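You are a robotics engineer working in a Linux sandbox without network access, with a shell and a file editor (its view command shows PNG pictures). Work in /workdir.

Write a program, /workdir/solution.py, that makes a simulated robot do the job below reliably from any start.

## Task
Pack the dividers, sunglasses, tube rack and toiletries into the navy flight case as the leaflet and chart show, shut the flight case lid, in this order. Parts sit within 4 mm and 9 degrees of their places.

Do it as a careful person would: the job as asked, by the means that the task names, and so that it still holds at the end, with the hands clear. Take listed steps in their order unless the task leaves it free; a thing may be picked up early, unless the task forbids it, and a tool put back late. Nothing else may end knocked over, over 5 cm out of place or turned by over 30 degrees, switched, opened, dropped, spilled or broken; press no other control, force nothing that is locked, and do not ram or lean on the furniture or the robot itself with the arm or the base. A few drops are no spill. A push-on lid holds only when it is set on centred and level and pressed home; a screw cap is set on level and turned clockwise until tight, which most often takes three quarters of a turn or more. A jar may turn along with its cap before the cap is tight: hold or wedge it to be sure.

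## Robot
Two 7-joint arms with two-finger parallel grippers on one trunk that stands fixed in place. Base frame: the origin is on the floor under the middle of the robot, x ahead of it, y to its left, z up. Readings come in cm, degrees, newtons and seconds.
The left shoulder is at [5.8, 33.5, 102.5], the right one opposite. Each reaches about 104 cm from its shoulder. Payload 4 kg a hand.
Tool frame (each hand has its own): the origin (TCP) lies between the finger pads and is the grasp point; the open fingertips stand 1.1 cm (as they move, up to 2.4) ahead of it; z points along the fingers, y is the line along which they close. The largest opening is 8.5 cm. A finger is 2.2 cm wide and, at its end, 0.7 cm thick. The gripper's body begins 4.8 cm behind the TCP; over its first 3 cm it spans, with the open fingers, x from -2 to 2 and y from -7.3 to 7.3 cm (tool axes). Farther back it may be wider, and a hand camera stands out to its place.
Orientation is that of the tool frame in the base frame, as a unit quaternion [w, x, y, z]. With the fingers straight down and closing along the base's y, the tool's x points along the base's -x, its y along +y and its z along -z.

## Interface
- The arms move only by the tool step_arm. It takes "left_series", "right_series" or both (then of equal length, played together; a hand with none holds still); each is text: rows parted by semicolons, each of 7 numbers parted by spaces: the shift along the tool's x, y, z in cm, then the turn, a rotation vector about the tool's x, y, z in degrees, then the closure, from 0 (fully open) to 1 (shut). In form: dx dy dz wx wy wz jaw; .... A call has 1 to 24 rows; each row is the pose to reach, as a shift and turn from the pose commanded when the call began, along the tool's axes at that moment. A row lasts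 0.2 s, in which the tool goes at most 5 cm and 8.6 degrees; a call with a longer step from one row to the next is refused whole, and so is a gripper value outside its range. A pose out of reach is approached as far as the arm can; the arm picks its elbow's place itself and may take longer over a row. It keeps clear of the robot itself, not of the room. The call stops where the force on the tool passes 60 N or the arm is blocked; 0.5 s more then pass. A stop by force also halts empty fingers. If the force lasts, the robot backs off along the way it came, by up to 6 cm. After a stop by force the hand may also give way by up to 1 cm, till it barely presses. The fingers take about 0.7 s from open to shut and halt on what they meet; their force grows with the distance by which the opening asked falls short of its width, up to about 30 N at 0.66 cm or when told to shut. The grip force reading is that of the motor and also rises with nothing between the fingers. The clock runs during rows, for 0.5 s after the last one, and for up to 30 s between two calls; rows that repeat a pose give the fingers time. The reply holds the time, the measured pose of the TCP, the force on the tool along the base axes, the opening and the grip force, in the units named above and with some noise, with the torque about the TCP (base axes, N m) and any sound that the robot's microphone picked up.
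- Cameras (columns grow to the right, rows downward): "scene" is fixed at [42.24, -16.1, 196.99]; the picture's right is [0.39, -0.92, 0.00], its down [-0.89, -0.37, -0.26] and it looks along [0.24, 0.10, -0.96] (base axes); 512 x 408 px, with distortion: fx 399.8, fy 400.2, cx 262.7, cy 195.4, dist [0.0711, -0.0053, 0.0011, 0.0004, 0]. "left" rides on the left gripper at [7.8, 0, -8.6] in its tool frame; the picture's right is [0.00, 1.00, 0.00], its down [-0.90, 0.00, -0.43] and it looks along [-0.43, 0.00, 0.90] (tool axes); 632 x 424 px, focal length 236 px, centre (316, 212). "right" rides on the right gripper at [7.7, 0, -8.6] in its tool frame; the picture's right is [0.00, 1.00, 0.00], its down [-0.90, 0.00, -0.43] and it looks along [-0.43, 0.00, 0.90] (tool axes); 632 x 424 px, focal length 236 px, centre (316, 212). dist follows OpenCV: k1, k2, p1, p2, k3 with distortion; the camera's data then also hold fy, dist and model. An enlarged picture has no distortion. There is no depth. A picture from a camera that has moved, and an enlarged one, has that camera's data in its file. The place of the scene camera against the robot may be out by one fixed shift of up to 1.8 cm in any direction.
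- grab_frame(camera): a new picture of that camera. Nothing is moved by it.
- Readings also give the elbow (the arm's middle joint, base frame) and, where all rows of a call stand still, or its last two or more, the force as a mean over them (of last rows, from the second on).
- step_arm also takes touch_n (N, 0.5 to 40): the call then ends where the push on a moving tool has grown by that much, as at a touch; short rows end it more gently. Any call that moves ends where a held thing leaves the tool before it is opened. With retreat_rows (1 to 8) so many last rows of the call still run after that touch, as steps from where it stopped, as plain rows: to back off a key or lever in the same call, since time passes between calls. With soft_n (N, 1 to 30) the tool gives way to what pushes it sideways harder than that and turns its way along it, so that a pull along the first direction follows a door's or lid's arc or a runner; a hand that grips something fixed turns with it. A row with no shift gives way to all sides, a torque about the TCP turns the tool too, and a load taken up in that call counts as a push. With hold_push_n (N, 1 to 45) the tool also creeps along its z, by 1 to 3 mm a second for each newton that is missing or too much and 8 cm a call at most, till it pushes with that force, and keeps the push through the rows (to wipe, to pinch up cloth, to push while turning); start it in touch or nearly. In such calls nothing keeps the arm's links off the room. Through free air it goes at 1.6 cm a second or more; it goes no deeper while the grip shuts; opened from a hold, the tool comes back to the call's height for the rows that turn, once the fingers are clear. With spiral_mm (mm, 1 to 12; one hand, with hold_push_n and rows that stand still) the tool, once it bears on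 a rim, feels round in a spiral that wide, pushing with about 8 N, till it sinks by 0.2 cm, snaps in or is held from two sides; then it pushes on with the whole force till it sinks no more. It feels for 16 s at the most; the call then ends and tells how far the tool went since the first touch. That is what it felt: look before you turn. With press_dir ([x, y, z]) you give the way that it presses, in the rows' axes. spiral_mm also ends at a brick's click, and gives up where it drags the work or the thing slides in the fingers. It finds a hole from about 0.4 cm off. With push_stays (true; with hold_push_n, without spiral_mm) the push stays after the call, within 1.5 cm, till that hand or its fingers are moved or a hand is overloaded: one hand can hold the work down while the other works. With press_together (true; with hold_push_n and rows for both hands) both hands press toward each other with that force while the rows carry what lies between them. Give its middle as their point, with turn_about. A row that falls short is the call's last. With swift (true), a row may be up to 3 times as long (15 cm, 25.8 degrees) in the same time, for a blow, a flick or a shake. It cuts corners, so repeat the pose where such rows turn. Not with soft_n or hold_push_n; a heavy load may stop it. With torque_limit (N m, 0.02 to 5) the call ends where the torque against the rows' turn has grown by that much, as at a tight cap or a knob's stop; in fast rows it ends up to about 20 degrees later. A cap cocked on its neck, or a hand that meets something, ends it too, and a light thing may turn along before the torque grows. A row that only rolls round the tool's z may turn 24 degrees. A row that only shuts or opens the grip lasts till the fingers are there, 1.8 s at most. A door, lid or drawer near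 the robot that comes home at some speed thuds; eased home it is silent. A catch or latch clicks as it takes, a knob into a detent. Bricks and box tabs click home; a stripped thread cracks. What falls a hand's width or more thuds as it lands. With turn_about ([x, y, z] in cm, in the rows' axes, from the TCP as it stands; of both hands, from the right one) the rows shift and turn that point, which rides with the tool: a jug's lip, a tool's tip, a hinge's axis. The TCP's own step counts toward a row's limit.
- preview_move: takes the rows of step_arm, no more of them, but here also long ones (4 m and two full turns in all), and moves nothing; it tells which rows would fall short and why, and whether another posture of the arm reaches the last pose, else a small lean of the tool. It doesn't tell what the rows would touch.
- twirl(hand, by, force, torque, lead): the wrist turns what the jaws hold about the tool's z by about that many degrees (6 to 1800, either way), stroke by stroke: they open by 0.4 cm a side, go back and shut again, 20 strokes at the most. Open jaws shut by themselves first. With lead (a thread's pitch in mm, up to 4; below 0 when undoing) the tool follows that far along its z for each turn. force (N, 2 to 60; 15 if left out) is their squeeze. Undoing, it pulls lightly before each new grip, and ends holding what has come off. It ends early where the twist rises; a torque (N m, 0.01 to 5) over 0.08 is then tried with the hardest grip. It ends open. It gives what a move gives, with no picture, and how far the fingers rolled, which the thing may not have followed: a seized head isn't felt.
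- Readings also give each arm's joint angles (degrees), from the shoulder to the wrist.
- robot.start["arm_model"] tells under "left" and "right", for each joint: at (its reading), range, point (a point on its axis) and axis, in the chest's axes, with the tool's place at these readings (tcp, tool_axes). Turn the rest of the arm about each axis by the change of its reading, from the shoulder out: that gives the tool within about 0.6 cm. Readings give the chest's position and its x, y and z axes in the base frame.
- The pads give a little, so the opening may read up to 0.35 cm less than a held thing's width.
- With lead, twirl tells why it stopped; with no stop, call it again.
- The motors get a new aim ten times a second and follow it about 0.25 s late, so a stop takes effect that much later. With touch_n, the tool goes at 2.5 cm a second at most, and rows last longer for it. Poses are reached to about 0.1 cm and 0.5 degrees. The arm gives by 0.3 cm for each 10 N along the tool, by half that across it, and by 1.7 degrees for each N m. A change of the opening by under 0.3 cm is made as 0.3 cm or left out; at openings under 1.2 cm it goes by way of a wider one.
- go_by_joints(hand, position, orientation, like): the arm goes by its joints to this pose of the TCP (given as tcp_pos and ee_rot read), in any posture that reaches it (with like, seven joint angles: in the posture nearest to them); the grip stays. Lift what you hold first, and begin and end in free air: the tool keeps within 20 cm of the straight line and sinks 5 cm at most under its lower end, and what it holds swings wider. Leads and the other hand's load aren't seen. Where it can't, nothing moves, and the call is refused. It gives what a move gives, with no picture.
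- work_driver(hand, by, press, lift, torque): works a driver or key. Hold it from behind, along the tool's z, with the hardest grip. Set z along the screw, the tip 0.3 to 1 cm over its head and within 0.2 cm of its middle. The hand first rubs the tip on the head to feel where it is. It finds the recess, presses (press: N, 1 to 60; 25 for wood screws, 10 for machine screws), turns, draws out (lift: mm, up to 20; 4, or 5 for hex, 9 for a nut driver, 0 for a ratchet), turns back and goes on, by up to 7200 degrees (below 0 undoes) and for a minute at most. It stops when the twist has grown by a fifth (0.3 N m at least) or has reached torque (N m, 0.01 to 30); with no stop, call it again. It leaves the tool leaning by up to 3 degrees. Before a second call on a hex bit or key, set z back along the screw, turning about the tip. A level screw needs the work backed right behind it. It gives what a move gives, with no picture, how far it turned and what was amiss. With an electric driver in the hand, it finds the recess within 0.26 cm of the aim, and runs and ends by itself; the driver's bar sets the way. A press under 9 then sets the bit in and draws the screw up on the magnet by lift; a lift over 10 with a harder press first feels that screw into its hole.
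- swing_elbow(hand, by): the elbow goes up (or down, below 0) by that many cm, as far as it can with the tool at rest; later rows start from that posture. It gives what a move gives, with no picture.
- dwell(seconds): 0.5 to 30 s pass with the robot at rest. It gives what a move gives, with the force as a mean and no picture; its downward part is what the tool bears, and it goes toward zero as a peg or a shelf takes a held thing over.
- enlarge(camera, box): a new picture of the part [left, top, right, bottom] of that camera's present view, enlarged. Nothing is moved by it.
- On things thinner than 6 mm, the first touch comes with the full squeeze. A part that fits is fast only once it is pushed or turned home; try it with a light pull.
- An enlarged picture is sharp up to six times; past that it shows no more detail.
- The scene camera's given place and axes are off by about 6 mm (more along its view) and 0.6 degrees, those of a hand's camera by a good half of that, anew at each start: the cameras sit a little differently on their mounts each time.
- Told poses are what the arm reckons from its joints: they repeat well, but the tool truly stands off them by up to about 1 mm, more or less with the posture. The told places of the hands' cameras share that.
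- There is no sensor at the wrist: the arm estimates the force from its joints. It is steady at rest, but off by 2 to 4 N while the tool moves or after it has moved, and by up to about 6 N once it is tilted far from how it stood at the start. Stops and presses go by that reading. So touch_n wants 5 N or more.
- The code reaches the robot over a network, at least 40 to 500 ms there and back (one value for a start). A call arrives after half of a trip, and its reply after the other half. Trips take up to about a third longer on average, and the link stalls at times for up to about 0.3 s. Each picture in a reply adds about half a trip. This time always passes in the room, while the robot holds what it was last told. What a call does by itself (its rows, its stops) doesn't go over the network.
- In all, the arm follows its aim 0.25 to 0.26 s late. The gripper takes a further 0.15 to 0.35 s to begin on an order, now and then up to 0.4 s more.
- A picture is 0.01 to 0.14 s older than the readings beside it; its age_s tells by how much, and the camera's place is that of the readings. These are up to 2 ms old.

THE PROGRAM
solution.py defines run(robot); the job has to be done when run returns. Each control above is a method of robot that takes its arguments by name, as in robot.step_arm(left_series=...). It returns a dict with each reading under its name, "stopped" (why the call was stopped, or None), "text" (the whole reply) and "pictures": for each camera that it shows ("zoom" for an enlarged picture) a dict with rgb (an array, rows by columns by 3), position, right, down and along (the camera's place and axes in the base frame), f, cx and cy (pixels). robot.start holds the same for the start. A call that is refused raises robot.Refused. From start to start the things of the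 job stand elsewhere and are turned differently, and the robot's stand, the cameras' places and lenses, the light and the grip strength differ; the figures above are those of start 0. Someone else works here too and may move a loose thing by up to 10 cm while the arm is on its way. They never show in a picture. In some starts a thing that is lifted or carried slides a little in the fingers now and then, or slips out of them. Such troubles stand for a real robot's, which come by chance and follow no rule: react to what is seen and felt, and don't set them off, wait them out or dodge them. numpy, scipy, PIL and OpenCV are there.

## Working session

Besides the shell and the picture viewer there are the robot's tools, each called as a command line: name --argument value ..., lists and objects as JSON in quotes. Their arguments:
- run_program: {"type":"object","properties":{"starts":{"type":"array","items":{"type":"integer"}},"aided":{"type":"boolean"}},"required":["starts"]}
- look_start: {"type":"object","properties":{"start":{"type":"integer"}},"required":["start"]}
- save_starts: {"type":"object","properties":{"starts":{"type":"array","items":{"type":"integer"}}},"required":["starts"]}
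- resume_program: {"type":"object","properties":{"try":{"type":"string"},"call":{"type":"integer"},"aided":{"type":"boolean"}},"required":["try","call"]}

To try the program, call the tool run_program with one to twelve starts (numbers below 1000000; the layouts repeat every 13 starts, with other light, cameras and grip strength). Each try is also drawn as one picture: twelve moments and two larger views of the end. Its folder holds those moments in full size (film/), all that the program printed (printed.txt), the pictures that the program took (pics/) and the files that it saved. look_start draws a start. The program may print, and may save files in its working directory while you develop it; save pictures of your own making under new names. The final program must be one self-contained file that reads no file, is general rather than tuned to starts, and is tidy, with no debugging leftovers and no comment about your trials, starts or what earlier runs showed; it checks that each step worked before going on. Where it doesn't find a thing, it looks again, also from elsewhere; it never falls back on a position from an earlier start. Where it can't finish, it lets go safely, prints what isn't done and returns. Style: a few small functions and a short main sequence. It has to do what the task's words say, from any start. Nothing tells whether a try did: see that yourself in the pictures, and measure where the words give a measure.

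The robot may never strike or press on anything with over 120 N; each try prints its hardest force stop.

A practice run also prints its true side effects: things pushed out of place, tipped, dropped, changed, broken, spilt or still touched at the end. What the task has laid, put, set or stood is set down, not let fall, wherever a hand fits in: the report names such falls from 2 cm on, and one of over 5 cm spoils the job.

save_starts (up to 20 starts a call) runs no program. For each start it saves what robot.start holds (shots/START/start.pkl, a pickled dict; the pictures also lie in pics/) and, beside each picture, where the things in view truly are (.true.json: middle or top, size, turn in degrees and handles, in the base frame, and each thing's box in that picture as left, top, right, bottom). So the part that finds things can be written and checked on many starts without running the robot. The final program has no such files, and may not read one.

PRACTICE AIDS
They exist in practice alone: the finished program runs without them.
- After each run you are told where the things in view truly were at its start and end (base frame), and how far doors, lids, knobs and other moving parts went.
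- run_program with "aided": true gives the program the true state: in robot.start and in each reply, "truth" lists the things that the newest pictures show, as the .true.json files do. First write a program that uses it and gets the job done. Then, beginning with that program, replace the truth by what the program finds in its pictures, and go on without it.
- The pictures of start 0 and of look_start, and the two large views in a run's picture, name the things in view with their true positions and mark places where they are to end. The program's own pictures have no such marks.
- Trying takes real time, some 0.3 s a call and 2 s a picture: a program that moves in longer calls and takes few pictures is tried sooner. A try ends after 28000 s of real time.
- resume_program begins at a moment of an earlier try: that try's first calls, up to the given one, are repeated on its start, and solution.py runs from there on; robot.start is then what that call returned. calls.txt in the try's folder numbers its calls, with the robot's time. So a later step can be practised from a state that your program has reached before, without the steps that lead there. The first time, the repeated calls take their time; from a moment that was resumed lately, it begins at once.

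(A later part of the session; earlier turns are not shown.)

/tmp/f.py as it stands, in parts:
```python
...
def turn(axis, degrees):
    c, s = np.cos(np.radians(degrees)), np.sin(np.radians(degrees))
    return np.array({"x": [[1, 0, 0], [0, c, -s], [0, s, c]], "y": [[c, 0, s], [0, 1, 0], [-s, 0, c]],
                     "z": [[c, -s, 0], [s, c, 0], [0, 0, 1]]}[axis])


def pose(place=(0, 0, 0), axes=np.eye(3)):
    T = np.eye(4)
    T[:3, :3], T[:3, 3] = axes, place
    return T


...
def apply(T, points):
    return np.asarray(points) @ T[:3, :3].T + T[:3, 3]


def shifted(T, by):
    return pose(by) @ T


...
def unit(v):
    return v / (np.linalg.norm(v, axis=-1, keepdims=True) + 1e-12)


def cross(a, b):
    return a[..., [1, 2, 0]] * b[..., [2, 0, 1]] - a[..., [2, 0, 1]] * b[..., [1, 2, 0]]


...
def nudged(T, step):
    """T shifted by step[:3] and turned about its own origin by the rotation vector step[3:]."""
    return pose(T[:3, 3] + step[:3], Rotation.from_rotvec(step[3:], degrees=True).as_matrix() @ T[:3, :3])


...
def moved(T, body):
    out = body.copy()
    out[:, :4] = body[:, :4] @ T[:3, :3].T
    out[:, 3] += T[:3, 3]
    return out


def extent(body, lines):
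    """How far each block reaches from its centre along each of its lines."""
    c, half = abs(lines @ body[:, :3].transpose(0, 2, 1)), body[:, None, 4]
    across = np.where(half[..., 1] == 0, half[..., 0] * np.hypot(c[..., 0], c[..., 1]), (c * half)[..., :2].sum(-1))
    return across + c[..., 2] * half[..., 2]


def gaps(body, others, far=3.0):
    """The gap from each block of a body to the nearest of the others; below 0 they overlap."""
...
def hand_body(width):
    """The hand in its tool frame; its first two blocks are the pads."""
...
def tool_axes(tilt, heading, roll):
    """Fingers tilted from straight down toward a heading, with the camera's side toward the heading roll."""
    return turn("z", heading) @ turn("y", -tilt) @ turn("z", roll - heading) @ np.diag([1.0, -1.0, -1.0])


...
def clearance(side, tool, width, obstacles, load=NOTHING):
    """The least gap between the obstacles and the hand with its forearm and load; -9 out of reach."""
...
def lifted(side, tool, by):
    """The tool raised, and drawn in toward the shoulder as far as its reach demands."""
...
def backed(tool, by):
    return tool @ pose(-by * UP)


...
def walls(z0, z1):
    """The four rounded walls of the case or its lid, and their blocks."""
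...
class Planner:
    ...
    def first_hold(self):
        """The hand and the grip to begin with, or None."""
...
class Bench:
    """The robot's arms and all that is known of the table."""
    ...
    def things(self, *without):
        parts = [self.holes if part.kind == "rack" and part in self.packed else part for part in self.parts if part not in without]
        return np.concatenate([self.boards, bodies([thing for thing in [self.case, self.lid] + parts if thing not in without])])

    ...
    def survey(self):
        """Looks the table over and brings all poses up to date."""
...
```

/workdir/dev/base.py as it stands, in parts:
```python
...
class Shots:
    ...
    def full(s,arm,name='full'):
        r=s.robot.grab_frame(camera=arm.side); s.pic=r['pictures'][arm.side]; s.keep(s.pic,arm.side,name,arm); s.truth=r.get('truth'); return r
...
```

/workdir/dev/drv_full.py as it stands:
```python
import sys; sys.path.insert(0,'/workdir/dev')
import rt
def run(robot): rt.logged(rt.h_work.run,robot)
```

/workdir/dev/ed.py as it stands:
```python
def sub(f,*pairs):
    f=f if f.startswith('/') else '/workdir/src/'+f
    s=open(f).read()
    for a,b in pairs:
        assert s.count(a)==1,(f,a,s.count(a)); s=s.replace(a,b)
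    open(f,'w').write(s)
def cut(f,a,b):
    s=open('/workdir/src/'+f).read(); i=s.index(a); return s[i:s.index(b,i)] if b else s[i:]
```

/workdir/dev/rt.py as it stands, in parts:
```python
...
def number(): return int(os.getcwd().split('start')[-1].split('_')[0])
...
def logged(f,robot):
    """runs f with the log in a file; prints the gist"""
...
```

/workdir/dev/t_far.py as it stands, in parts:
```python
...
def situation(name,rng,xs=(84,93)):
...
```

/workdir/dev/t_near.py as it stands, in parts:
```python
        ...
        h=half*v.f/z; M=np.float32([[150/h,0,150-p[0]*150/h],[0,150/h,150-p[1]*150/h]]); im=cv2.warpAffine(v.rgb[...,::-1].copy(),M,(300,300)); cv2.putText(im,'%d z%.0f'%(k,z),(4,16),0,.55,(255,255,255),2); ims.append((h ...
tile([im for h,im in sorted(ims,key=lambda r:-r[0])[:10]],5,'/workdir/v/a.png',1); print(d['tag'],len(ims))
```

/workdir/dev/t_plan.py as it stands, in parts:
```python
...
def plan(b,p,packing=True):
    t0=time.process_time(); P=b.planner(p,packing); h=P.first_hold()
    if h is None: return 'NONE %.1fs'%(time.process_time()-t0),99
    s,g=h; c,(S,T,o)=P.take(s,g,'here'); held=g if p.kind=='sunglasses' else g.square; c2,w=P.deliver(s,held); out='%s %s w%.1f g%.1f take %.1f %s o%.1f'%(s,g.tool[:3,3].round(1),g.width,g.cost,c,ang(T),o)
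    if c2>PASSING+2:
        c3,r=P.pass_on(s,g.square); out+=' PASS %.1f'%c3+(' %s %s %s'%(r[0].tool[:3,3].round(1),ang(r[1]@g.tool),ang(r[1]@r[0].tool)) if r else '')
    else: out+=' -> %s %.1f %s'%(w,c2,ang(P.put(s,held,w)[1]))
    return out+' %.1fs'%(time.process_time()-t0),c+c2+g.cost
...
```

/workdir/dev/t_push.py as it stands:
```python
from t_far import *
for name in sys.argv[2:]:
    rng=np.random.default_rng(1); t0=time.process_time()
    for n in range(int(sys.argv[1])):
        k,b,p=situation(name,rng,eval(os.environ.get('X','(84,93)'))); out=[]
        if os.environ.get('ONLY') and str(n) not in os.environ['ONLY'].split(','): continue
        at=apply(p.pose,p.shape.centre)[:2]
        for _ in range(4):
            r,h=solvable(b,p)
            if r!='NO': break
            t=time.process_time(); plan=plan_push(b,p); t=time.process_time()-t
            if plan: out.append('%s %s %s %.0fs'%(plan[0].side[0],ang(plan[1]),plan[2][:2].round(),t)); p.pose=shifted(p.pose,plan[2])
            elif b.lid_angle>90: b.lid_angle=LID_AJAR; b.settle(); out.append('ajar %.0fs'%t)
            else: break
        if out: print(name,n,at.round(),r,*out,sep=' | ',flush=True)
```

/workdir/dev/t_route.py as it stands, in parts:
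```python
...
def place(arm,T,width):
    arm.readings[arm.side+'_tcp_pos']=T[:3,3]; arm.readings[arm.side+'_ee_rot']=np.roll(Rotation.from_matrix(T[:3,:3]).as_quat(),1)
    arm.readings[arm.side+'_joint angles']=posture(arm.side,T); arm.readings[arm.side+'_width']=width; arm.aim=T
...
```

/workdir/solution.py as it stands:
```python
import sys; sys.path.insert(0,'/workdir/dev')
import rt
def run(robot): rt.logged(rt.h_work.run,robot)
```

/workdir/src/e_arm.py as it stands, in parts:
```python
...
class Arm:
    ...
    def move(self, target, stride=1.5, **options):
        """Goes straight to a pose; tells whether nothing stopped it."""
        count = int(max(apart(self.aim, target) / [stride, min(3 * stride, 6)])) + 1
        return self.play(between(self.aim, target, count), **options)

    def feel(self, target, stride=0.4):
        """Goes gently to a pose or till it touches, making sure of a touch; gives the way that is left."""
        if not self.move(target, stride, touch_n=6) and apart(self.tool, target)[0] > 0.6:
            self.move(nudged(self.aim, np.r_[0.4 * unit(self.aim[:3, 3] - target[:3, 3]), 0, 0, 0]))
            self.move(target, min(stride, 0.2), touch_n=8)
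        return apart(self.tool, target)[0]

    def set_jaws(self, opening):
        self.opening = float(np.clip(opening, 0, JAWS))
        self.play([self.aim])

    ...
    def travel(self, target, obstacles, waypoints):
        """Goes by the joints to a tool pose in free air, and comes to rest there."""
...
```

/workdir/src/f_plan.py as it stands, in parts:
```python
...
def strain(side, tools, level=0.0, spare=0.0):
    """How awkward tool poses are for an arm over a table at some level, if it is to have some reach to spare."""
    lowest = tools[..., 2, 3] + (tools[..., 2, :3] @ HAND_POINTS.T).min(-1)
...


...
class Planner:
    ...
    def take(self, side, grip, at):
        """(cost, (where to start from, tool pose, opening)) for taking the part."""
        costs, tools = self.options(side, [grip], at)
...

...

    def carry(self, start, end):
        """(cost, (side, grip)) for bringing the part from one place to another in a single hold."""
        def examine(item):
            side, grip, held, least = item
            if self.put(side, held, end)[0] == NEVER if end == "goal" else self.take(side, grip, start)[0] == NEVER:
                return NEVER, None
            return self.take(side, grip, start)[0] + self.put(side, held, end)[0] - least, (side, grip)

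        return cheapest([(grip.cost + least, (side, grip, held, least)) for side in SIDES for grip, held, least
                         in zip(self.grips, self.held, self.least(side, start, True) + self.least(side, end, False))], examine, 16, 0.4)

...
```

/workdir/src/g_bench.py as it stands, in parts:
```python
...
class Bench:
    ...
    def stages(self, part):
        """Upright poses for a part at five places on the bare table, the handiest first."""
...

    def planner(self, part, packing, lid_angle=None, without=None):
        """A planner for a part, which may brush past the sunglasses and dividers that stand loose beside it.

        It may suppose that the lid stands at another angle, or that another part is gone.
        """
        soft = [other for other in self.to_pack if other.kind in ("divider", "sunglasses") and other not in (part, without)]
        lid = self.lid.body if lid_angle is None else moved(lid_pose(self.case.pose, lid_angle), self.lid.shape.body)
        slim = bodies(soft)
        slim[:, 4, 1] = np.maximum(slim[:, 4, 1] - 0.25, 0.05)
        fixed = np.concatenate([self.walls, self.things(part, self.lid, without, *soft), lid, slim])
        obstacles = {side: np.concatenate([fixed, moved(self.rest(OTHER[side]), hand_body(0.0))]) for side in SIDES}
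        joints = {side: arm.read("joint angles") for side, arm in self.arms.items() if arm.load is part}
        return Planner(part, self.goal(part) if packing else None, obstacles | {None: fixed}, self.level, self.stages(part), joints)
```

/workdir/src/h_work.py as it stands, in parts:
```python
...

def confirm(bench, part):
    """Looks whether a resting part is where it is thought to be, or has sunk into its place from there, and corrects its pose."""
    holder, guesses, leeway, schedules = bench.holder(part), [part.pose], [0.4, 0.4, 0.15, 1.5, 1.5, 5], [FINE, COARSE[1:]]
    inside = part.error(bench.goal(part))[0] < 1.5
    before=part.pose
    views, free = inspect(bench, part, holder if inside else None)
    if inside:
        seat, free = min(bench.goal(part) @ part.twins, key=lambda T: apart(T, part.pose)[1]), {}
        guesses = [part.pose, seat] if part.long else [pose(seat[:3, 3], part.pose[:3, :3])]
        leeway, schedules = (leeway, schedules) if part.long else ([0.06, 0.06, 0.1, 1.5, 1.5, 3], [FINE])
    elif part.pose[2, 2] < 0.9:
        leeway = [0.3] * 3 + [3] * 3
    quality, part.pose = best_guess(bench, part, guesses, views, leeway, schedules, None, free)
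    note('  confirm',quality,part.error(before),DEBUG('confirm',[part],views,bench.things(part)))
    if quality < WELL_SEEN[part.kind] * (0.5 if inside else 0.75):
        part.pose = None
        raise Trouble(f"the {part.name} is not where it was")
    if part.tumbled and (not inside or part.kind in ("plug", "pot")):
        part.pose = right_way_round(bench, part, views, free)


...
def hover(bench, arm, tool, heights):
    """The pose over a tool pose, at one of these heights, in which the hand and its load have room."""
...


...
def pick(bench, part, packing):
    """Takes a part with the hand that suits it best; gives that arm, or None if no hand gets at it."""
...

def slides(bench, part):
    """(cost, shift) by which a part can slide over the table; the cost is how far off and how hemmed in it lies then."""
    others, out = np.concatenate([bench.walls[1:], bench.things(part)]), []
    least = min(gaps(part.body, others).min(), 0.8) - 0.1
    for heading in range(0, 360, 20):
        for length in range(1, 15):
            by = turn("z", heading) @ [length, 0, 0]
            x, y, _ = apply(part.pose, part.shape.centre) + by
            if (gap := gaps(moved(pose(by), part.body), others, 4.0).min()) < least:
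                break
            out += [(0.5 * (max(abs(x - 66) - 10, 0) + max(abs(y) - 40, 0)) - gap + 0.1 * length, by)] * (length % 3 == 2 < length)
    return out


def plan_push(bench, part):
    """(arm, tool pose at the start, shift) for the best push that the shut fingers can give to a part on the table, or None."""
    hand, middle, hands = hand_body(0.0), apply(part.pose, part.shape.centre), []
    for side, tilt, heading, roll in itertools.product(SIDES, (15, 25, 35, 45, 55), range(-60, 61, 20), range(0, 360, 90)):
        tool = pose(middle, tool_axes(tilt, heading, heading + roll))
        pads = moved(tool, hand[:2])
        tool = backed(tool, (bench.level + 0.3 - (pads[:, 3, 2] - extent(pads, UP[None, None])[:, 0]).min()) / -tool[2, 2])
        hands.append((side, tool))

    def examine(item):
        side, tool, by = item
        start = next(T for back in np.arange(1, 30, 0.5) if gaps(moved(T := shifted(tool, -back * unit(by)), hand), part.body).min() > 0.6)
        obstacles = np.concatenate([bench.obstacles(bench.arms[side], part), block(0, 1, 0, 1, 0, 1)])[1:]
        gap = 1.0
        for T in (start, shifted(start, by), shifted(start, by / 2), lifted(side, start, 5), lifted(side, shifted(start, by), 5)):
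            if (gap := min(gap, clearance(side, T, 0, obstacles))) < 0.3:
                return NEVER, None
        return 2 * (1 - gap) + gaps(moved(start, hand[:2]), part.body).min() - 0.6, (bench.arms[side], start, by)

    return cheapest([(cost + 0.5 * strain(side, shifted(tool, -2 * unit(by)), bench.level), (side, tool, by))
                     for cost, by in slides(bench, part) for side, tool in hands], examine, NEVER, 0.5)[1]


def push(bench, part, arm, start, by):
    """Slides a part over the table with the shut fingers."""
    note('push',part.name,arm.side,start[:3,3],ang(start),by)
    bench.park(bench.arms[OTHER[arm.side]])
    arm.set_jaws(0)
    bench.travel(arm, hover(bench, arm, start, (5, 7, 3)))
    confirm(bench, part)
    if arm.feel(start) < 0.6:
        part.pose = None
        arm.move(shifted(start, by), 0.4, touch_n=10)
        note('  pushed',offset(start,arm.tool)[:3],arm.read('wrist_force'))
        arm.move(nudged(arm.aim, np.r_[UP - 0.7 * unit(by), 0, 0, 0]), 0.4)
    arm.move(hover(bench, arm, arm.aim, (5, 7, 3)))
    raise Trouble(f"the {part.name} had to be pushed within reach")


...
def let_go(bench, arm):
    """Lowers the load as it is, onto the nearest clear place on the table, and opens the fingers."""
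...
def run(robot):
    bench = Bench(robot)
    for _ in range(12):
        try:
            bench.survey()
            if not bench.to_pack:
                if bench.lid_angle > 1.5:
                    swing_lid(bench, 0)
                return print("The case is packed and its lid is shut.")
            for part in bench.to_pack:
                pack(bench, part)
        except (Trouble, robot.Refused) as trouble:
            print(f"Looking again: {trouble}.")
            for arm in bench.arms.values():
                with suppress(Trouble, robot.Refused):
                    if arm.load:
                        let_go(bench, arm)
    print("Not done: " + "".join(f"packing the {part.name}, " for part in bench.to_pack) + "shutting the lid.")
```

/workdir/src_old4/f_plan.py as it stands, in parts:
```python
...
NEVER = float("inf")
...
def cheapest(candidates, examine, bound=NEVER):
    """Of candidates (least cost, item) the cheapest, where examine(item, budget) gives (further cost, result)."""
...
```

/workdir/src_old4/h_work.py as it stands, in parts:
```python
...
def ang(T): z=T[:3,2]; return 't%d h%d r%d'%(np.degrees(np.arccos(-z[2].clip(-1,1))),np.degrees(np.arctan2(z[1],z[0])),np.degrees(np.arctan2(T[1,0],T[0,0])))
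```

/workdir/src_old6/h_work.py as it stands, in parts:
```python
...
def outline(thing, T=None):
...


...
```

```bash
cd /workdir/dev; export OMP_NUM_THREADS=1 OPENBLAS_NUM_THREADS=1
cat > topview.py <<'E'
from rt import *
def draw(layers,title=''):
    im=np.full((330,560,3),255,np.uint8)
    for body,col in layers:
        for bl in body:
            half=np.where(bl[4]==0,bl[4,0],bl[4]); c=bl[3]+np.array(list(itertools.product((-1,1),repeat=3)))*half@bl[:3]
            cv2.polylines(im,[cv2.convexHull(np.int32(np.c_[280-4.5*c[:,1],330-4.5*(c[:,0]-40)]))],True,col,1)
    cv2.putText(im,title,(5,15),0,.5,(0,0,0)); return im
def sheet(ims,f='/workdir/v/a.png'):
    ims=ims+[ims[0]*0]*(len(ims)%2); cv2.imwrite(f,np.vstack([np.hstack(ims[i:i+2]) for i in range(0,len(ims),2)]))
E
cat > t_x.py <<'E'
from t_far import *
from topview import *
rng=np.random.default_rng(1); ims=[]
for n in range(12):
    k,b,p=situation('lensup',rng)
    if n in (3,5,7,9): ims.append(draw([(b.walls[1:],(0,120,200)),(b.things(p),(90,90,90)),(p.body,(0,0,255))],'%d layout %d'%(n,k)))
sheet(ims)
E
timeout 560 python t_x.py
```

```text
(no output)
```

View /workdir/v/a.png

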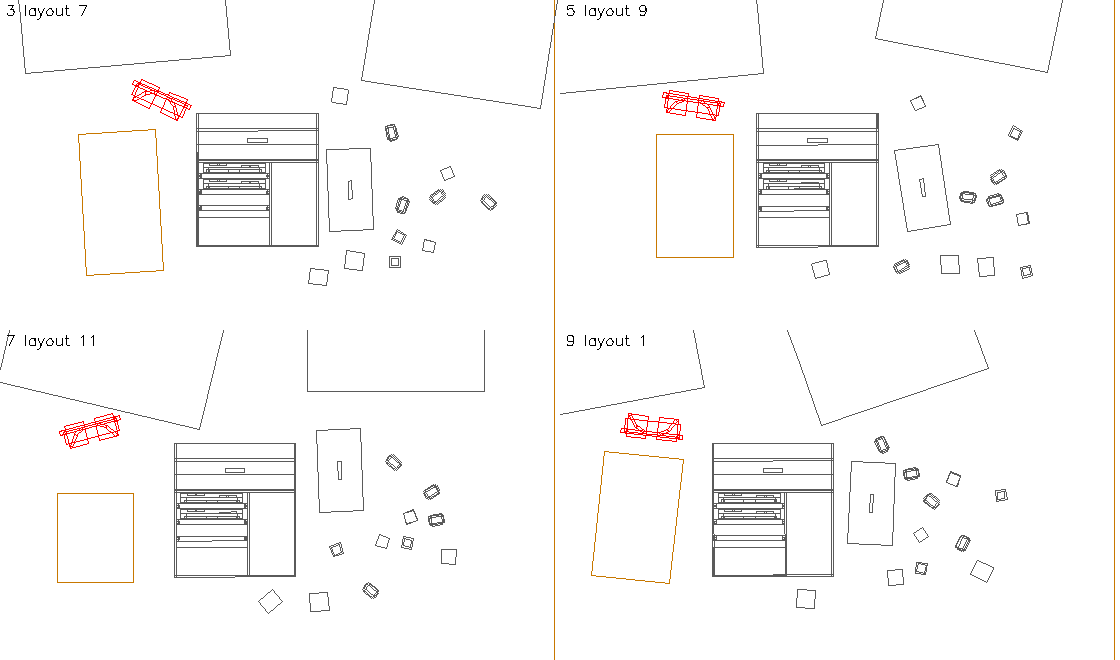

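```bash
cd /workdir/dev; export OMP_NUM_THREADS=1 OPENBLAS_NUM_THREADS=1
cat > t_x.py <<'E'
from ed import *
old=cut('h_work.py','def slides(','def push(')
new='''def slides(bench, part):
    """(spot, shift, pose): pushes at a spot of a part that slide it over the table, and how it would lie then."""
    others, out = np.concatenate([bench.walls[1:], bench.things(part)]), []
    least = min(gaps(part.body, others).min(), 0.8) - 0.1
    for lever, heading in itertools.product((0, 4.5, -4.5) if part.long else (0,), range(0, 360, 20)):
        spot, way, T = part.shape.centre + [lever, 0, 0], turn("z", heading)[:, 0], part.pose
        for length in range(1, 13):
            across = cross(T[:3, 0], way)[2]
            T = nudged(T @ pose(spot), np.r_[way, 0, 0, np.degrees(lever * across / (lever ** 2 + 14))]) @ pose(-spot)
            if gaps(moved(T, part.shape.body), others).min() < least or (lever and abs(across) < 0.6):
                break
            if length % 3 == 0 and (abs(outline(part, T)[:, :2] - [78, 0]) < [24, 52]).all():
                out.append((apply(part.pose, spot), length * way, T))
    return out


def push_start(bench, part, spot, by):
    """(cost, (arm, tool pose)) from which the shut fingers can push a part at a spot."""
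    def behind(axes):
        pads = moved(pose(spot, axes), hand[:2])
        tool = backed(pose(spot, axes), ((pads[:, 3, 2] - extent(pads, UP[None, None])[:, 0]).min() - bench.level - 0.3) / axes[2, 2])
        return next(T for back in itertools.count(1, 0.5) if gaps(moved(T := shifted(tool, -back * unit(by)), hand), part.body).min() > 0.6)

    def examine(item):
        arm, start = item[0], behind(item[1])
        way = [shifted(start, share * by) for share in (0, 1, 0.5)]
        gap = min(1, *(clearance(arm.side, T, 0, obstacles[arm]) for T in way + [lifted(arm.side, T, 5) for T in way[:2]]))
        return (2 * (1 - gap) + gaps(moved(start, hand[:2]), part.body).min() if gap > 0.3 else NEVER), (arm, start)

    hand, obstacles = hand_body(0.0), {arm: bench.obstacles(arm, part)[1:] for arm in bench.arms.values()}
    leans = [tool_axes(tilt, heading, heading + roll) for tilt in (15, 25, 35, 45, 55) for heading in range(-60, 61, 30) for roll in range(0, 360, 90)]
    return cheapest([(strain(arm.side, pose(spot - 2 * unit(by), axes)), (arm, axes)) for arm in obstacles for axes in leans], examine, NEVER, 1)


def plan_push(bench, part):
    """(arm, tool pose, shift) for the push after which a part would be the easiest to take, or None."""
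    def examine(at):
        cost, start = push_start(bench, part, *pushes[at][:2])
        return (NEVER, None) if start is None else (0.5 * cost + min(planner.handiness(at), 8), (*start, pushes[at][1]))

    pushes = slides(bench, part)
    planner = bench.planner(part, False, stages=[T for *_, T in pushes])
    return cheapest([(0.2 * abs(apply(T, part.shape.centre)[0] - 70) + 0.1 * np.linalg.norm(by), at) for at, (_, by, T) in enumerate(pushes)], examine, NEVER, 3)[1]


'''
sub('h_work.py',(old,new))
sub('g_bench.py',("def planner(self, part, packing, lid_angle=None, without=None):","def planner(self, part, packing, lid_angle=None, without=None, stages=()):"),
("self.level, self.stages(part), joints)","self.level, stages or self.stages(part), joints)"))
sub('f_plan.py',('''    def carry(self, start, end):''','''    def handiness(self, at):
        """The cost of the best way to take the part at a place."""
        takes = [(grip.cost + least, (side, grip, least)) for side in SIDES for grip, least in zip(self.grips, self.least(side, at, True))]
        return cheapest(takes, lambda item: (self.take(*item[:2], at)[0] - item[2], item), 8, 1)[0]

    def carry(self, start, end):'''))
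E
python t_x.py
python - <<'E'
from ed import *
sub('/workdir/dev/t_push.py',("p.pose=shifted(p.pose,plan[2])","p.pose=min((T for s,by,T in slides(b,p) if np.allclose(by,plan[2])),key=lambda T:abs(gaps(moved(shifted(plan[1],plan[2]),hand_body(0.)),moved(T,p.shape.body)).min()-.6)); out[-1]+=' yaw %.0f'%np.degrees(np.arctan2(p.pose[1,0],p.pose[0,0]))"))
E
timeout 560 python t_push.py 12 lensup pot
```

```text
lensup | 3 | [91. 27.] | ok | l t35 h-29 r150 [-3.  0.] 21s yaw -114 | l t35 h-29 r150 [-3.  0.] 27s yaw -133
lensup | 5 | [90. 33.] | ok | l t35 h-29 r-29 [-2.  2.] 10s yaw -119
lensup | 7 | [91. 42.] | ok | l t35 h0 r0 [-6.  0.] 12s yaw -75
lensup | 9 | [92. 42.] | NO | l t35 h0 r0 [-3.  1.] 14s yaw 83 | l t25 h0 r90 [-1. -3.] 9s yaw 83 | l t25 h0 r90 [-1. -3.] 13s yaw 83 | l t25 h0 r90 [-1. -3.] 18s yaw 83
pot | 0 | [ 85. -36.] | ok | r t25 h0 r0 [-12.   0.] 0s yaw -18
pot | 3 | [ 87. -32.] | ok | r t25 h0 r0 [-12.   0.] 0s yaw -166
pot | 4 | [ 85. -12.] | ok | r t35 h0 r0 [-12.   0.] 0s yaw 163
pot | 6 | [ 93. -36.] | ok | r t45 h0 r0 [-12.   0.] 0s yaw 175
pot | 7 | [ 89. -24.] | ok | r t35 h0 r0 [-12.   0.] 0s yaw -99
pot | 8 | [ 89. -15.] | ok | r t35 h29 r29 [-12.   0.] 0s yaw -11
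pot | 9 | [ 91. -17.] | ok | r t45 h29 r-150 [-11.  -4.] 3s yaw -136
pot | 10 | [ 89. -28.] | ok | r t35 h0 r0 [-12.   0.] 0s yaw 14
pot | 11 | [ 90. -28.] | ok | r t35 h0 r0 [-12.   0.] 0s yaw 22
```

```bash
cd /workdir/dev; export OMP_NUM_THREADS=1 OPENBLAS_NUM_THREADS=1
python - <<'E'
from ed import *
sub('h_work.py',("least = min(gaps(part.body, others).min(), 0.8) - 0.1","least = min(gaps(part.body, others).min(), 0.5) - 0.1"),
("for tilt in (15, 25, 35, 45, 55) for heading","for tilt in (15, 25, 35, 45) for heading"),("for _ in range(12):\n        try","for _ in range(16):\n        try"))
E
cat > drv_push.py <<'E'
import sys; sys.path.insert(0,'/workdir/dev')
import rt
from rt import *
def lay(b,p,rng):
    """takes a part and lets it fall over in the far zone"""
    arm=pick(b,p,False)
    if not arm: return print('no pick',p.name)
    s=SIDES[arm.side]; obst=b.obstacles(arm)
    for _ in range(20000):
        P=pose(axes=turn('z',rng.uniform(0,360))@turn('x',rng.choice([-1,1])*rng.uniform(55,90)))@pose(-p.shape.centre)
        P=shifted(P,(rng.uniform(82,93),rng.uniform(-40,40),b.level+rng.uniform(1,3)-apply(P,p.shape.corners)[:,2].min())); T=P@inv(arm.hold)
        if strain(arm.side,T,b.level)<NEVER and clearance(arm.side,T,arm.width+3,obst,arm.cargo)>0.9 and gaps(moved(P,p.shape.body),obst[1:]).min()>2.5: break
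    else: print('no place'); return let_go(b,arm)
    b.travel(arm,hover(b,arm,T,(3,5))); arm.move(T); arm.load=None; arm.set_jaws(arm.width+3); arm.move(backed(arm.aim,5),1); p.pose=None; print('LAID',p.name,apply(P,p.shape.centre))
def main(robot):
    n=rt.number(); rng=np.random.default_rng(n); b=Bench(robot); b.survey()
    for i in [(16,2,9),(5,17,12),(2,15,4),(3,14,16)][n%4]:
        p=b.parts[i]
        try: lay(b,p,rng)
        except Trouble as e: print('T',e)
        for arm in b.arms.values():
            if arm.load: let_go(b,arm)
        b.survey()
        for _ in range(3):
            if p.pose is None: print('RES lost',p.name); break
            ok=bool(b.planner(p,False).first_hold()); print('RES',p.name,'at',apply(p.pose,p.shape.centre),'x',p.pose[:3,0],'z',p.pose[:3,2],'takeable',ok)
            if ok and _: break
            plan=plan_push(b,p)
            if not plan: print('RES no push'); break
            G=min((T for s,by,T in slides(b,p) if np.allclose(by,plan[2])),key=lambda T:abs(gaps(moved(shifted(plan[1],plan[2]),hand_body(0.)),moved(T,p.shape.body)).min()-.6))
            print('RES   push',ang(plan[1]),plan[2],'expect',apply(G,p.shape.centre),'x',G[:3,0])
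            try: push(b,p,*plan)
            except Trouble as e: print('T',e)
            b.survey()
def run(robot):
    rt.logged(main,robot); print(*[l for l in open('log.txt') if l.startswith(('RES','T ','no '))],sep='')
E
cp drv_push.py ../solution.py
```

```text
(no output)
```

run_program --starts '[0,1,2,3]' --aided true

```text
start 0: the program ran to its end; ended at 1201 s after 740 calls; force stops 0; side effects: none; picture: runs/033_start0/film.png
truly, at the start (base frame, cm): tan divider middle [56.1, 32.4, 76.1], turned -92.0 degrees; tan divider middle [50.3, 33.3, 75.5], turned 104.0 degrees; tan divider middle [66.5, 32.1, 76.1], turned -92.0 degrees; folded white sunglasses middle [53.3, 14.0, 76.5], turned -99.0 degrees; folded green sunglasses middle [71.6, 31.9, 77.1], turned -92.0 degrees; folded yellow sunglasses middle [83.5, 36.2, 76.9], turned 163.0 degrees; cream tube rack middle [77.6, -18.7, 76.0], turned -95.0 degrees; sun cream tube middle [54.0, -35.3, 78.4], turned 4.0 degrees; night cream tube middle [56.6, -19.8, 78.1], turned 118.0 degrees; foot cream tube middle [93.1, -36.1, 78.4], turned -179.0 degrees; face wash tube middle [89.1, -31.1, 78.1], turned 69.0 degrees; hand gel bottle middle [61.6, -36.4, 77.7], turned 165.0 degrees; perfume roller middle [60.9, -30.3, 77.6], turned 24.0 degrees; lip balm stick middle [65.3, -17.6, 77.2], turned -99.0 degrees; eye drop bottle middle [70.4, -29.2, 77.0], turned -74.0 degrees; mint tin middle [62.7, -45.8, 75.3], turned -16.0 degrees
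truly, at the end (base frame, cm): tan divider middle [56.1, 32.4, 76.1], turned -92.0 degrees; tan divider middle [50.3, 33.3, 75.5], turned 104.0 degrees; tan divider middle [66.5, 32.0, 76.1], turned -91.0 degrees; folded white sunglasses middle [53.3, 14.0, 76.5], turned -99.0 degrees; folded green sunglasses middle [71.6, 31.9, 77.1], turned -92.0 degrees; folded yellow sunglasses middle [83.5, 36.2, 76.9], turned 163.0 degrees; cream tube rack middle [77.6, -18.7, 76.0], turned -95.0 degrees; sun cream tube middle [54.0, -35.3, 78.4], turned 4.0 degrees; night cream tube middle [56.6, -19.8, 78.1], turned 118.0 degrees; foot cream tube middle [91.5, -23.8, 75.0], turned 45.0 degrees; face wash tube middle [89.1, -31.1, 78.1], turned 69.0 degrees; hand gel bottle middle [61.6, -36.4, 77.7], turned 165.0 degrees; perfume roller middle [60.9, -30.3, 77.6], turned 24.0 degrees; lip balm stick middle [65.3, -17.6, 77.2], turned -99.0 degrees; eye drop bottle middle [70.4, -29.2, 77.0], turned -74.0 degrees; mint tin middle [62.7, -45.8, 75.3], turned -16.0 degrees
caught 0 real 889 cpu 133 MB 238
RES earplug pot at [ 96.52 -25.97  75.35] x [-0.11  0.99 -0.01] z [ 0.09 -0.   -1.  ] takeable False
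RES   push t45 h-29 r60 [1.5 2.6 0. ] expect [ 98.02 -23.37  75.35] x [-0.11  0.99 -0.01]
T the earplug pot had to be pushed within reach
RES earplug pot at [ 97.68 -23.9   75.37] x [0.66 0.75 0.05] z [-0.06 -0.01  1.  ] takeable True
no place
RES divider at [66.51 32.   75.93] x [0.02 1.   0.01] z [-0.01 -0.01  1.  ] takeable True
RES   push t45 h59 r59 [ 0.52 -2.95  0.  ] expect [67.03 29.04 75.93] x [0.02 1.   0.01]
T the divider had to be pushed within reach
RES divider at [66.51 31.98 76.05] x [-0.02 -1.   -0.  ] z [-0.01 -0.    1.  ] takeable True
RES foot cream at [ 94.38 -20.89  74.79] x [ 0.94  0.27 -0.22] z [-0.3   0.95 -0.11] takeable False
RES   push t45 h0 r0 [-4.6  -3.86  0.  ] expect [ 89.78 -24.75  74.79] x [ 0.94  0.27 -0.22]
T the foot cream had to be pushed within reach
RES foot cream at [ 91.58 -23.76  74.82] x [ 0.7   0.69 -0.2 ] z [-0.72  0.68 -0.14] takeable True

start 1: the program ran to its end; ended at 1222 s after 644 calls; force stops 0; side effects: none; picture: runs/033_start1/film.png
truly, at the start (base frame, cm): tan divider middle [56.9, 46.7, 76.1], turned -96.0 degrees; tan divider middle [62.0, 46.1, 76.1], turned -96.0 degrees; tan divider middle [67.2, 45.6, 76.1], turned -96.0 degrees; folded white sunglasses middle [77.2, 35.7, 76.9], turned 16.0 degrees; folded green sunglasses middle [52.2, 25.2, 76.5], turned -63.0 degrees; folded yellow sunglasses middle [88.2, 46.5, 75.0], turned 81.0 degrees; cream tube rack middle [74.7, -7.0, 76.0], turned -92.0 degrees; sun cream tube middle [81.4, -15.9, 78.4], turned 100.0 degrees; night cream tube middle [75.2, -20.4, 78.1], turned -128.0 degrees; foot cream tube middle [87.8, -9.4, 78.4], turned 21.0 degrees; face wash tube middle [65.8, -27.4, 78.1], turned 156.0 degrees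; hand gel bottle middle [60.3, -18.2, 77.7], turned 128.0 degrees; perfume roller middle [67.7, -18.1, 77.6], turned -15.0 degrees; lip balm stick middle [80.1, -25.3, 77.2], turned -101.0 degrees; eye drop bottle middle [76.5, -35.8, 77.0], turned -83.0 degrees; mint tin middle [53.5, 7.6, 75.3], turned 1.0 degrees
truly, at the end (base frame, cm): tan divider middle [56.9, 46.7, 76.1], turned -96.0 degrees; tan divider middle [62.0, 46.1, 76.1], turned -96.0 degrees; tan divider middle [67.2, 45.6, 76.1], turned -96.0 degrees; folded white sunglasses middle [77.2, 35.7, 76.9], turned 16.0 degrees; folded green sunglasses middle [52.2, 25.2, 76.5], turned -63.0 degrees; folded yellow sunglasses middle [90.8, 38.6, 75.0], turned 88.0 degrees; cream tube rack middle [74.7, -7.0, 76.0], turned -92.0 degrees; sun cream tube middle [81.4, -15.9, 78.4], turned 100.0 degrees; night cream tube middle [75.2, -20.4, 78.1], turned -128.0 degrees; foot cream tube middle [87.8, -9.4, 78.4], turned 21.0 degrees; face wash tube middle [65.8, -27.4, 78.1], turned 156.0 degrees; hand gel bottle middle [60.3, -18.2, 77.7], turned 128.0 degrees; perfume roller middle [88.3, -20.0, 75.2], turned -26.0 degrees; lip balm stick middle [80.1, -25.3, 77.2], turned -101.0 degrees; eye drop bottle middle [76.5, -35.8, 77.0], turned -83.0 degrees; mint tin middle [53.5, 7.5, 75.3], turned 1.0 degrees
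caught 0 real 831 cpu 119 MB 247
no place
RES yellow sunglasses at [88.5  46.28 74.81] x [0.21 0.98 0.  ] z [ 0.98 -0.21  0.03] takeable True
RES   push t25 h0 r0 [ 1.56 -8.86  0.  ] expect [90.06 37.41 74.81] x [0.21 0.98 0.  ]
T the yellow sunglasses had to be pushed within reach
RES yellow sunglasses at [90.75 38.52 74.9 ] x [0.04 1.   0.  ] z [ 1.   -0.04  0.03] takeable True
no place
RES mint tin at [53.59  7.46 75.24] x [ 1.    0.06 -0.01] z [0.01 0.   1.  ] takeable True
RES no push
RES perfume at [ 88.77 -20.11  75.06] x [ 0.87 -0.46 -0.18] z [-0.46 -0.89  0.01] takeable True
RES   push t35 h29 r-60 [-3.  0.  0.] expect [ 85.77 -20.11  75.06] x [ 0.87 -0.46 -0.18]
T the perfume had to be pushed within reach
RES perfume at [ 88.34 -19.98  74.94] x [ 0.86 -0.45 -0.23] z [-0.46 -0.89  0.01] takeable True

start 2: the program ran to its end; ended at 1322 s after 737 calls; force stops 0; side effects: none; picture: runs/033_start2/film.png
truly, at the start (base frame, cm): tan divider middle [60.5, 41.4, 76.1], turned -90.0 degrees; tan divider middle [65.7, 41.4, 76.1], turned -90.0 degrees; tan divider middle [55.8, 44.1, 75.5], turned -94.0 degrees; folded white sunglasses middle [71.6, 45.4, 77.1], turned -95.0 degrees; folded green sunglasses middle [76.1, 41.4, 77.1], turned -90.0 degrees; folded yellow sunglasses middle [90.1, 38.9, 76.9], turned 132.0 degrees; cream tube rack middle [78.0, -7.2, 76.0], turned -90.0 degrees; sun cream tube middle [74.6, -25.3, 78.4], turned -78.0 degrees; night cream tube middle [71.3, -35.6, 78.1], turned 1.0 degrees; foot cream tube middle [91.3, -10.3, 78.4], turned 43.0 degrees; face wash tube middle [66.1, -20.1, 78.1], turned 16.0 degrees; hand gel bottle middle [85.3, -25.0, 77.7], turned 52.0 degrees; perfume roller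 middle [64.6, -4.4, 77.6], turned -162.0 degrees; lip balm stick middle [58.2, -3.0, 77.2], turned -30.0 degrees; eye drop bottle middle [59.0, 20.6, 77.0], turned 159.0 degrees; mint tin middle [58.7, -9.6, 75.3], turned -33.0 degrees
truly, at the end (base frame, cm): tan divider middle [60.5, 41.4, 76.1], turned -90.0 degrees; tan divider middle [65.8, 40.2, 76.1], turned -89.0 degrees; tan divider middle [55.8, 44.1, 75.5], turned -94.0 degrees; folded white sunglasses middle [71.6, 45.4, 77.1], turned -95.0 degrees; folded green sunglasses middle [76.0, 39.3, 77.1], turned -90.0 degrees; folded yellow sunglasses middle [90.1, 38.9, 76.9], turned 132.0 degrees; cream tube rack middle [78.0, -7.2, 76.0], turned -90.0 degrees; sun cream tube middle [74.6, -25.3, 78.4], turned -78.0 degrees; night cream tube middle [71.3, -35.6, 78.1], turned 1.0 degrees; foot cream tube middle [91.3, -10.3, 78.4], turned 43.0 degrees; face wash tube middle [66.1, -20.1, 78.1], turned 16.0 degrees; hand gel bottle middle [85.3, -25.0, 77.7], turned 52.0 degrees; perfume roller middle [64.6, -4.4, 77.6], turned -162.0 degrees; lip balm stick middle [58.2, -3.0, 77.2], turned -30.0 degrees; eye drop bottle middle [59.0, 20.6, 77.0], turned 159.0 degrees; mint tin middle [58.7, -9.6, 75.3], turned -33.0 degrees
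caught 0 real 927 cpu 138 MB 246
no place
RES divider at [65.88 41.35 76.02] x [0. 1. 0.] z [-0.02 -0.    1.  ] takeable True
RES   push t25 h59 r-30 [-0.52 -2.95  0.  ] expect [65.36 38.4  76.02] x [0. 1. 0.]
T the divider had to be pushed within reach
RES divider at [65.82 40.2  75.94] x [-0.01  1.    0.01] z [-0.01 -0.01  1.  ] takeable True
no place
RES plug at [ 77.02 -15.43  75.67] x [-0.99 -0.13 -0.01] z [-0.01 -0.    1.  ] takeable True
RES   push t14 h29 r29 [-6.  0.  0.] expect [ 71.02 -15.43  75.67] x [-0.99 -0.13 -0.01]
T the plug had to be pushed within reach
RES plug at [ 72.94 -15.59  75.62] x [-1.   -0.05 -0.01] z [-0.01 -0.    1.  ] takeable True
no place
RES green sunglasses at [76.21 41.33 76.97] x [-0. -1.  0.] z [-0.04  0.    1.  ] takeable True
RES   push t25 h59 r-30 [-0.52 -2.95  0.  ] expect [75.68 38.37 76.97] x [-0. -1.  0.]
T the green sunglasses had to be pushed within reach
RES green sunglasses at [76.1  39.26 76.96] x [-0. -1. -0.] z [-0.04 -0.    1.  ] takeable True

start 3: the program ran to its end; ended at 1178 s after 738 calls; force stops 0; side effects: none; picture: runs/033_start3/film.png
truly, at the start (base frame, cm): tan divider middle [49.1, 22.8, 75.5], turned -90.0 degrees; tan divider middle [59.8, 29.7, 76.1], turned -92.0 degrees; tan divider middle [65.0, 29.5, 76.1], turned -92.0 degrees; folded white sunglasses middle [75.4, 29.1, 77.1], turned -92.0 degrees; folded green sunglasses middle [70.2, 29.3, 77.1], turned -92.0 degrees; folded yellow sunglasses middle [85.2, 26.4, 75.7], turned -86.0 degrees; sun cream tube middle [59.6, -30.0, 78.4], turned 112.0 degrees; night cream tube middle [58.4, -38.8, 78.1], turned 80.0 degrees; foot cream tube middle [78.6, -36.8, 78.4], turned -23.0 degrees; face wash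 tube middle [52.2, -35.2, 78.1], turned -19.0 degrees; hand gel bottle middle [63.1, -35.9, 77.7], turned -175.0 degrees; perfume roller middle [65.7, -29.8, 77.6], turned 74.0 degrees; lip balm stick middle [78.6, -28.9, 77.2], turned -60.0 degrees; eye drop bottle middle [53.9, -26.2, 77.0], turned 72.0 degrees; mint tin middle [75.3, -17.9, 75.3], turned -32.0 degrees; earplug pot middle [53.7, -12.5, 75.5], turned 60.0 degrees
truly, at the end (base frame, cm): tan divider middle [49.1, 22.8, 75.5], turned -90.0 degrees; tan divider middle [59.8, 29.7, 76.1], turned -92.0 degrees; tan divider middle [65.0, 29.5, 76.1], turned -92.0 degrees; folded white sunglasses middle [75.3, 27.3, 77.1], turned -91.0 degrees; folded green sunglasses middle [70.2, 29.3, 77.1], turned -92.0 degrees; folded yellow sunglasses middle [85.2, 26.4, 75.7], turned -86.0 degrees; cream tube rack middle [94.6, -3.2, 76.0], turned 51.0 degrees; sun cream tube middle [59.6, -30.0, 78.4], turned 112.0 degrees; night cream tube middle [58.4, -38.8, 78.1], turned 80.0 degrees; foot cream tube middle [78.6, -36.8, 78.4], turned -23.0 degrees; face wash tube middle [52.2, -35.2, 78.1], turned -19.0 degrees; hand gel bottle middle [63.1, -35.9, 77.7], turned -175.0 degrees; perfume roller middle [65.7, -29.8, 77.6], turned 74.0 degrees; lip balm stick middle [78.6, -28.9, 77.2], turned -60.0 degrees; eye drop bottle middle [86.5, -30.1, 75.2], turned -105.0 degrees; mint tin middle [75.3, -17.9, 75.3], turned -32.0 degrees
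caught 0 real 850 cpu 125 MB 244
no place
RES white sunglasses at [75.39 29.07 77.1 ] x [-0.04 -1.   -0.  ] z [-0.01 -0.    1.  ] takeable True
RES   push t35 h29 r-60 [-1.5 -2.6  0. ] expect [73.89 26.47 77.1 ] x [-0.04 -1.   -0.  ]
T the white sunglasses had to be pushed within reach
RES white sunglasses at [75.31 27.31 77.07] x [-0.01 -1.   -0.  ] z [-0.01 -0.    1.  ] takeable True
RES eye drops at [ 90.29 -31.1   77.01] x [-0.81  0.59 -0.  ] z [-0.01 -0.    1.  ] takeable True
RES   push t35 h0 r0 [-6.  0.  0.] expect [ 84.29 -31.1   77.01] x [-0.81  0.59 -0.  ]
T the eye drops had to be pushed within reach
RES eye drops at [ 86.45 -30.02  75.11] x [-0.25 -0.91  0.32] z [-0.97  0.26 -0.02] takeable True
RES earplug pot at [ 91.1  -22.3   75.41] x [-0.5   0.86 -0.04] z [ 0.07 -0.01 -1.  ] takeable True
RES   push t35 h0 r0 [-8.46  3.08  0.  ] expect [ 82.65 -19.22  75.41] x [-0.5   0.86 -0.04]
T the earplug pot is not where it was
RES earplug pot at [ 91.2  -22.27  75.4 ] x [-0.08  1.    0.01] z [-0.06 -0.01  1.  ] takeable True
```

```bash
cd /workdir/dev; export OMP_NUM_THREADS=1 OPENBLAS_NUM_THREADS=1
python - <<'E'
from ed import *
sub('h_work.py',("out.append((apply(part.pose, spot), length * way, T))","out.append((apply(part.pose, spot), (length + 1.2) * way, T))"),
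("    confirm(bench, part)\n    if arm.feel(start) < 0.6:","    if arm.feel(start) < 0.6:"))
E
X="(84,93)" timeout 500 python t_push.py 8 divflat bottle tube tin; cp drv_full.py ../solution.py
```

```text
divflat | 0 | [85. 46.] | ok | l t45 h-29 r60 [-13.   0.] 19s yaw -18
divflat | 1 | [88. 43.] | ok | l t25 h0 r90 [-7.  0.] 11s yaw 147 | l t14 h0 r0 [-4. -1.] 19s yaw 164 | l t14 h-29 r-29 [-3. -3.] 20s yaw -179
divflat | 2 | [91. 26.] | ok | l t35 h-29 r-29 [-6. -5.] 18s yaw -176 | l t45 h-29 r60 [-13.   0.] 33s yaw -176
divflat | 3 | [91. 27.] | NO | l t35 h0 r0 [-7. -2.] 17s yaw -114 | l t35 h-29 r60 [4. 0.] 20s yaw -114 | l t35 h0 r0 [-6. -5.] 33s yaw -114 | l t25 h-59 r120 [ 2. -4.] 18s yaw -114
divflat | 4 | [90. 47.] | ok | l t35 h0 r0 [-7. -2.] 10s yaw -13 | l t35 h0 r0 [-7.  0.] 15s yaw -13
divflat | 5 | [91. 42.] | NO | l t35 h0 r0 [-4.  0.] 6s yaw -75 | l t25 h0 r0 [-1. -4.] 9s yaw -75 | l t25 h0 r0 [-4.  0.] 9s yaw -97 | l t25 h0 r0 [-2. -4.] 15s yaw -97
divflat | 6 | [87. 43.] | ok | l t35 h-29 r60 [-4.  0.] 10s yaw 145 | l t25 h0 r0 [-3.  3.] 17s yaw 145 | l t35 h29 r29 [-1.  7.] 13s yaw -177
divflat | 7 | [91. 33.] | NO | ajar 8s
bottle | 5 | [ 93. -36.] | ok | r t35 h0 r0 [-10.  -8.] 5s yaw 175
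tube | 4 | [ 93. -36.] | NO | r t35 h0 r90 [-1.  4.] 6s yaw 175 | r t35 h29 r119 [1. 4.] 5s yaw 175 | r t35 h-29 r-120 [ 1. -4.] 5s yaw 175 | r t45 h29 r119 [-1.  4.] 6s yaw 175
tube | 7 | [ 89. -28.] | ok | r t35 h-29 r-29 [-10.  -3.] 4s yaw 14
```

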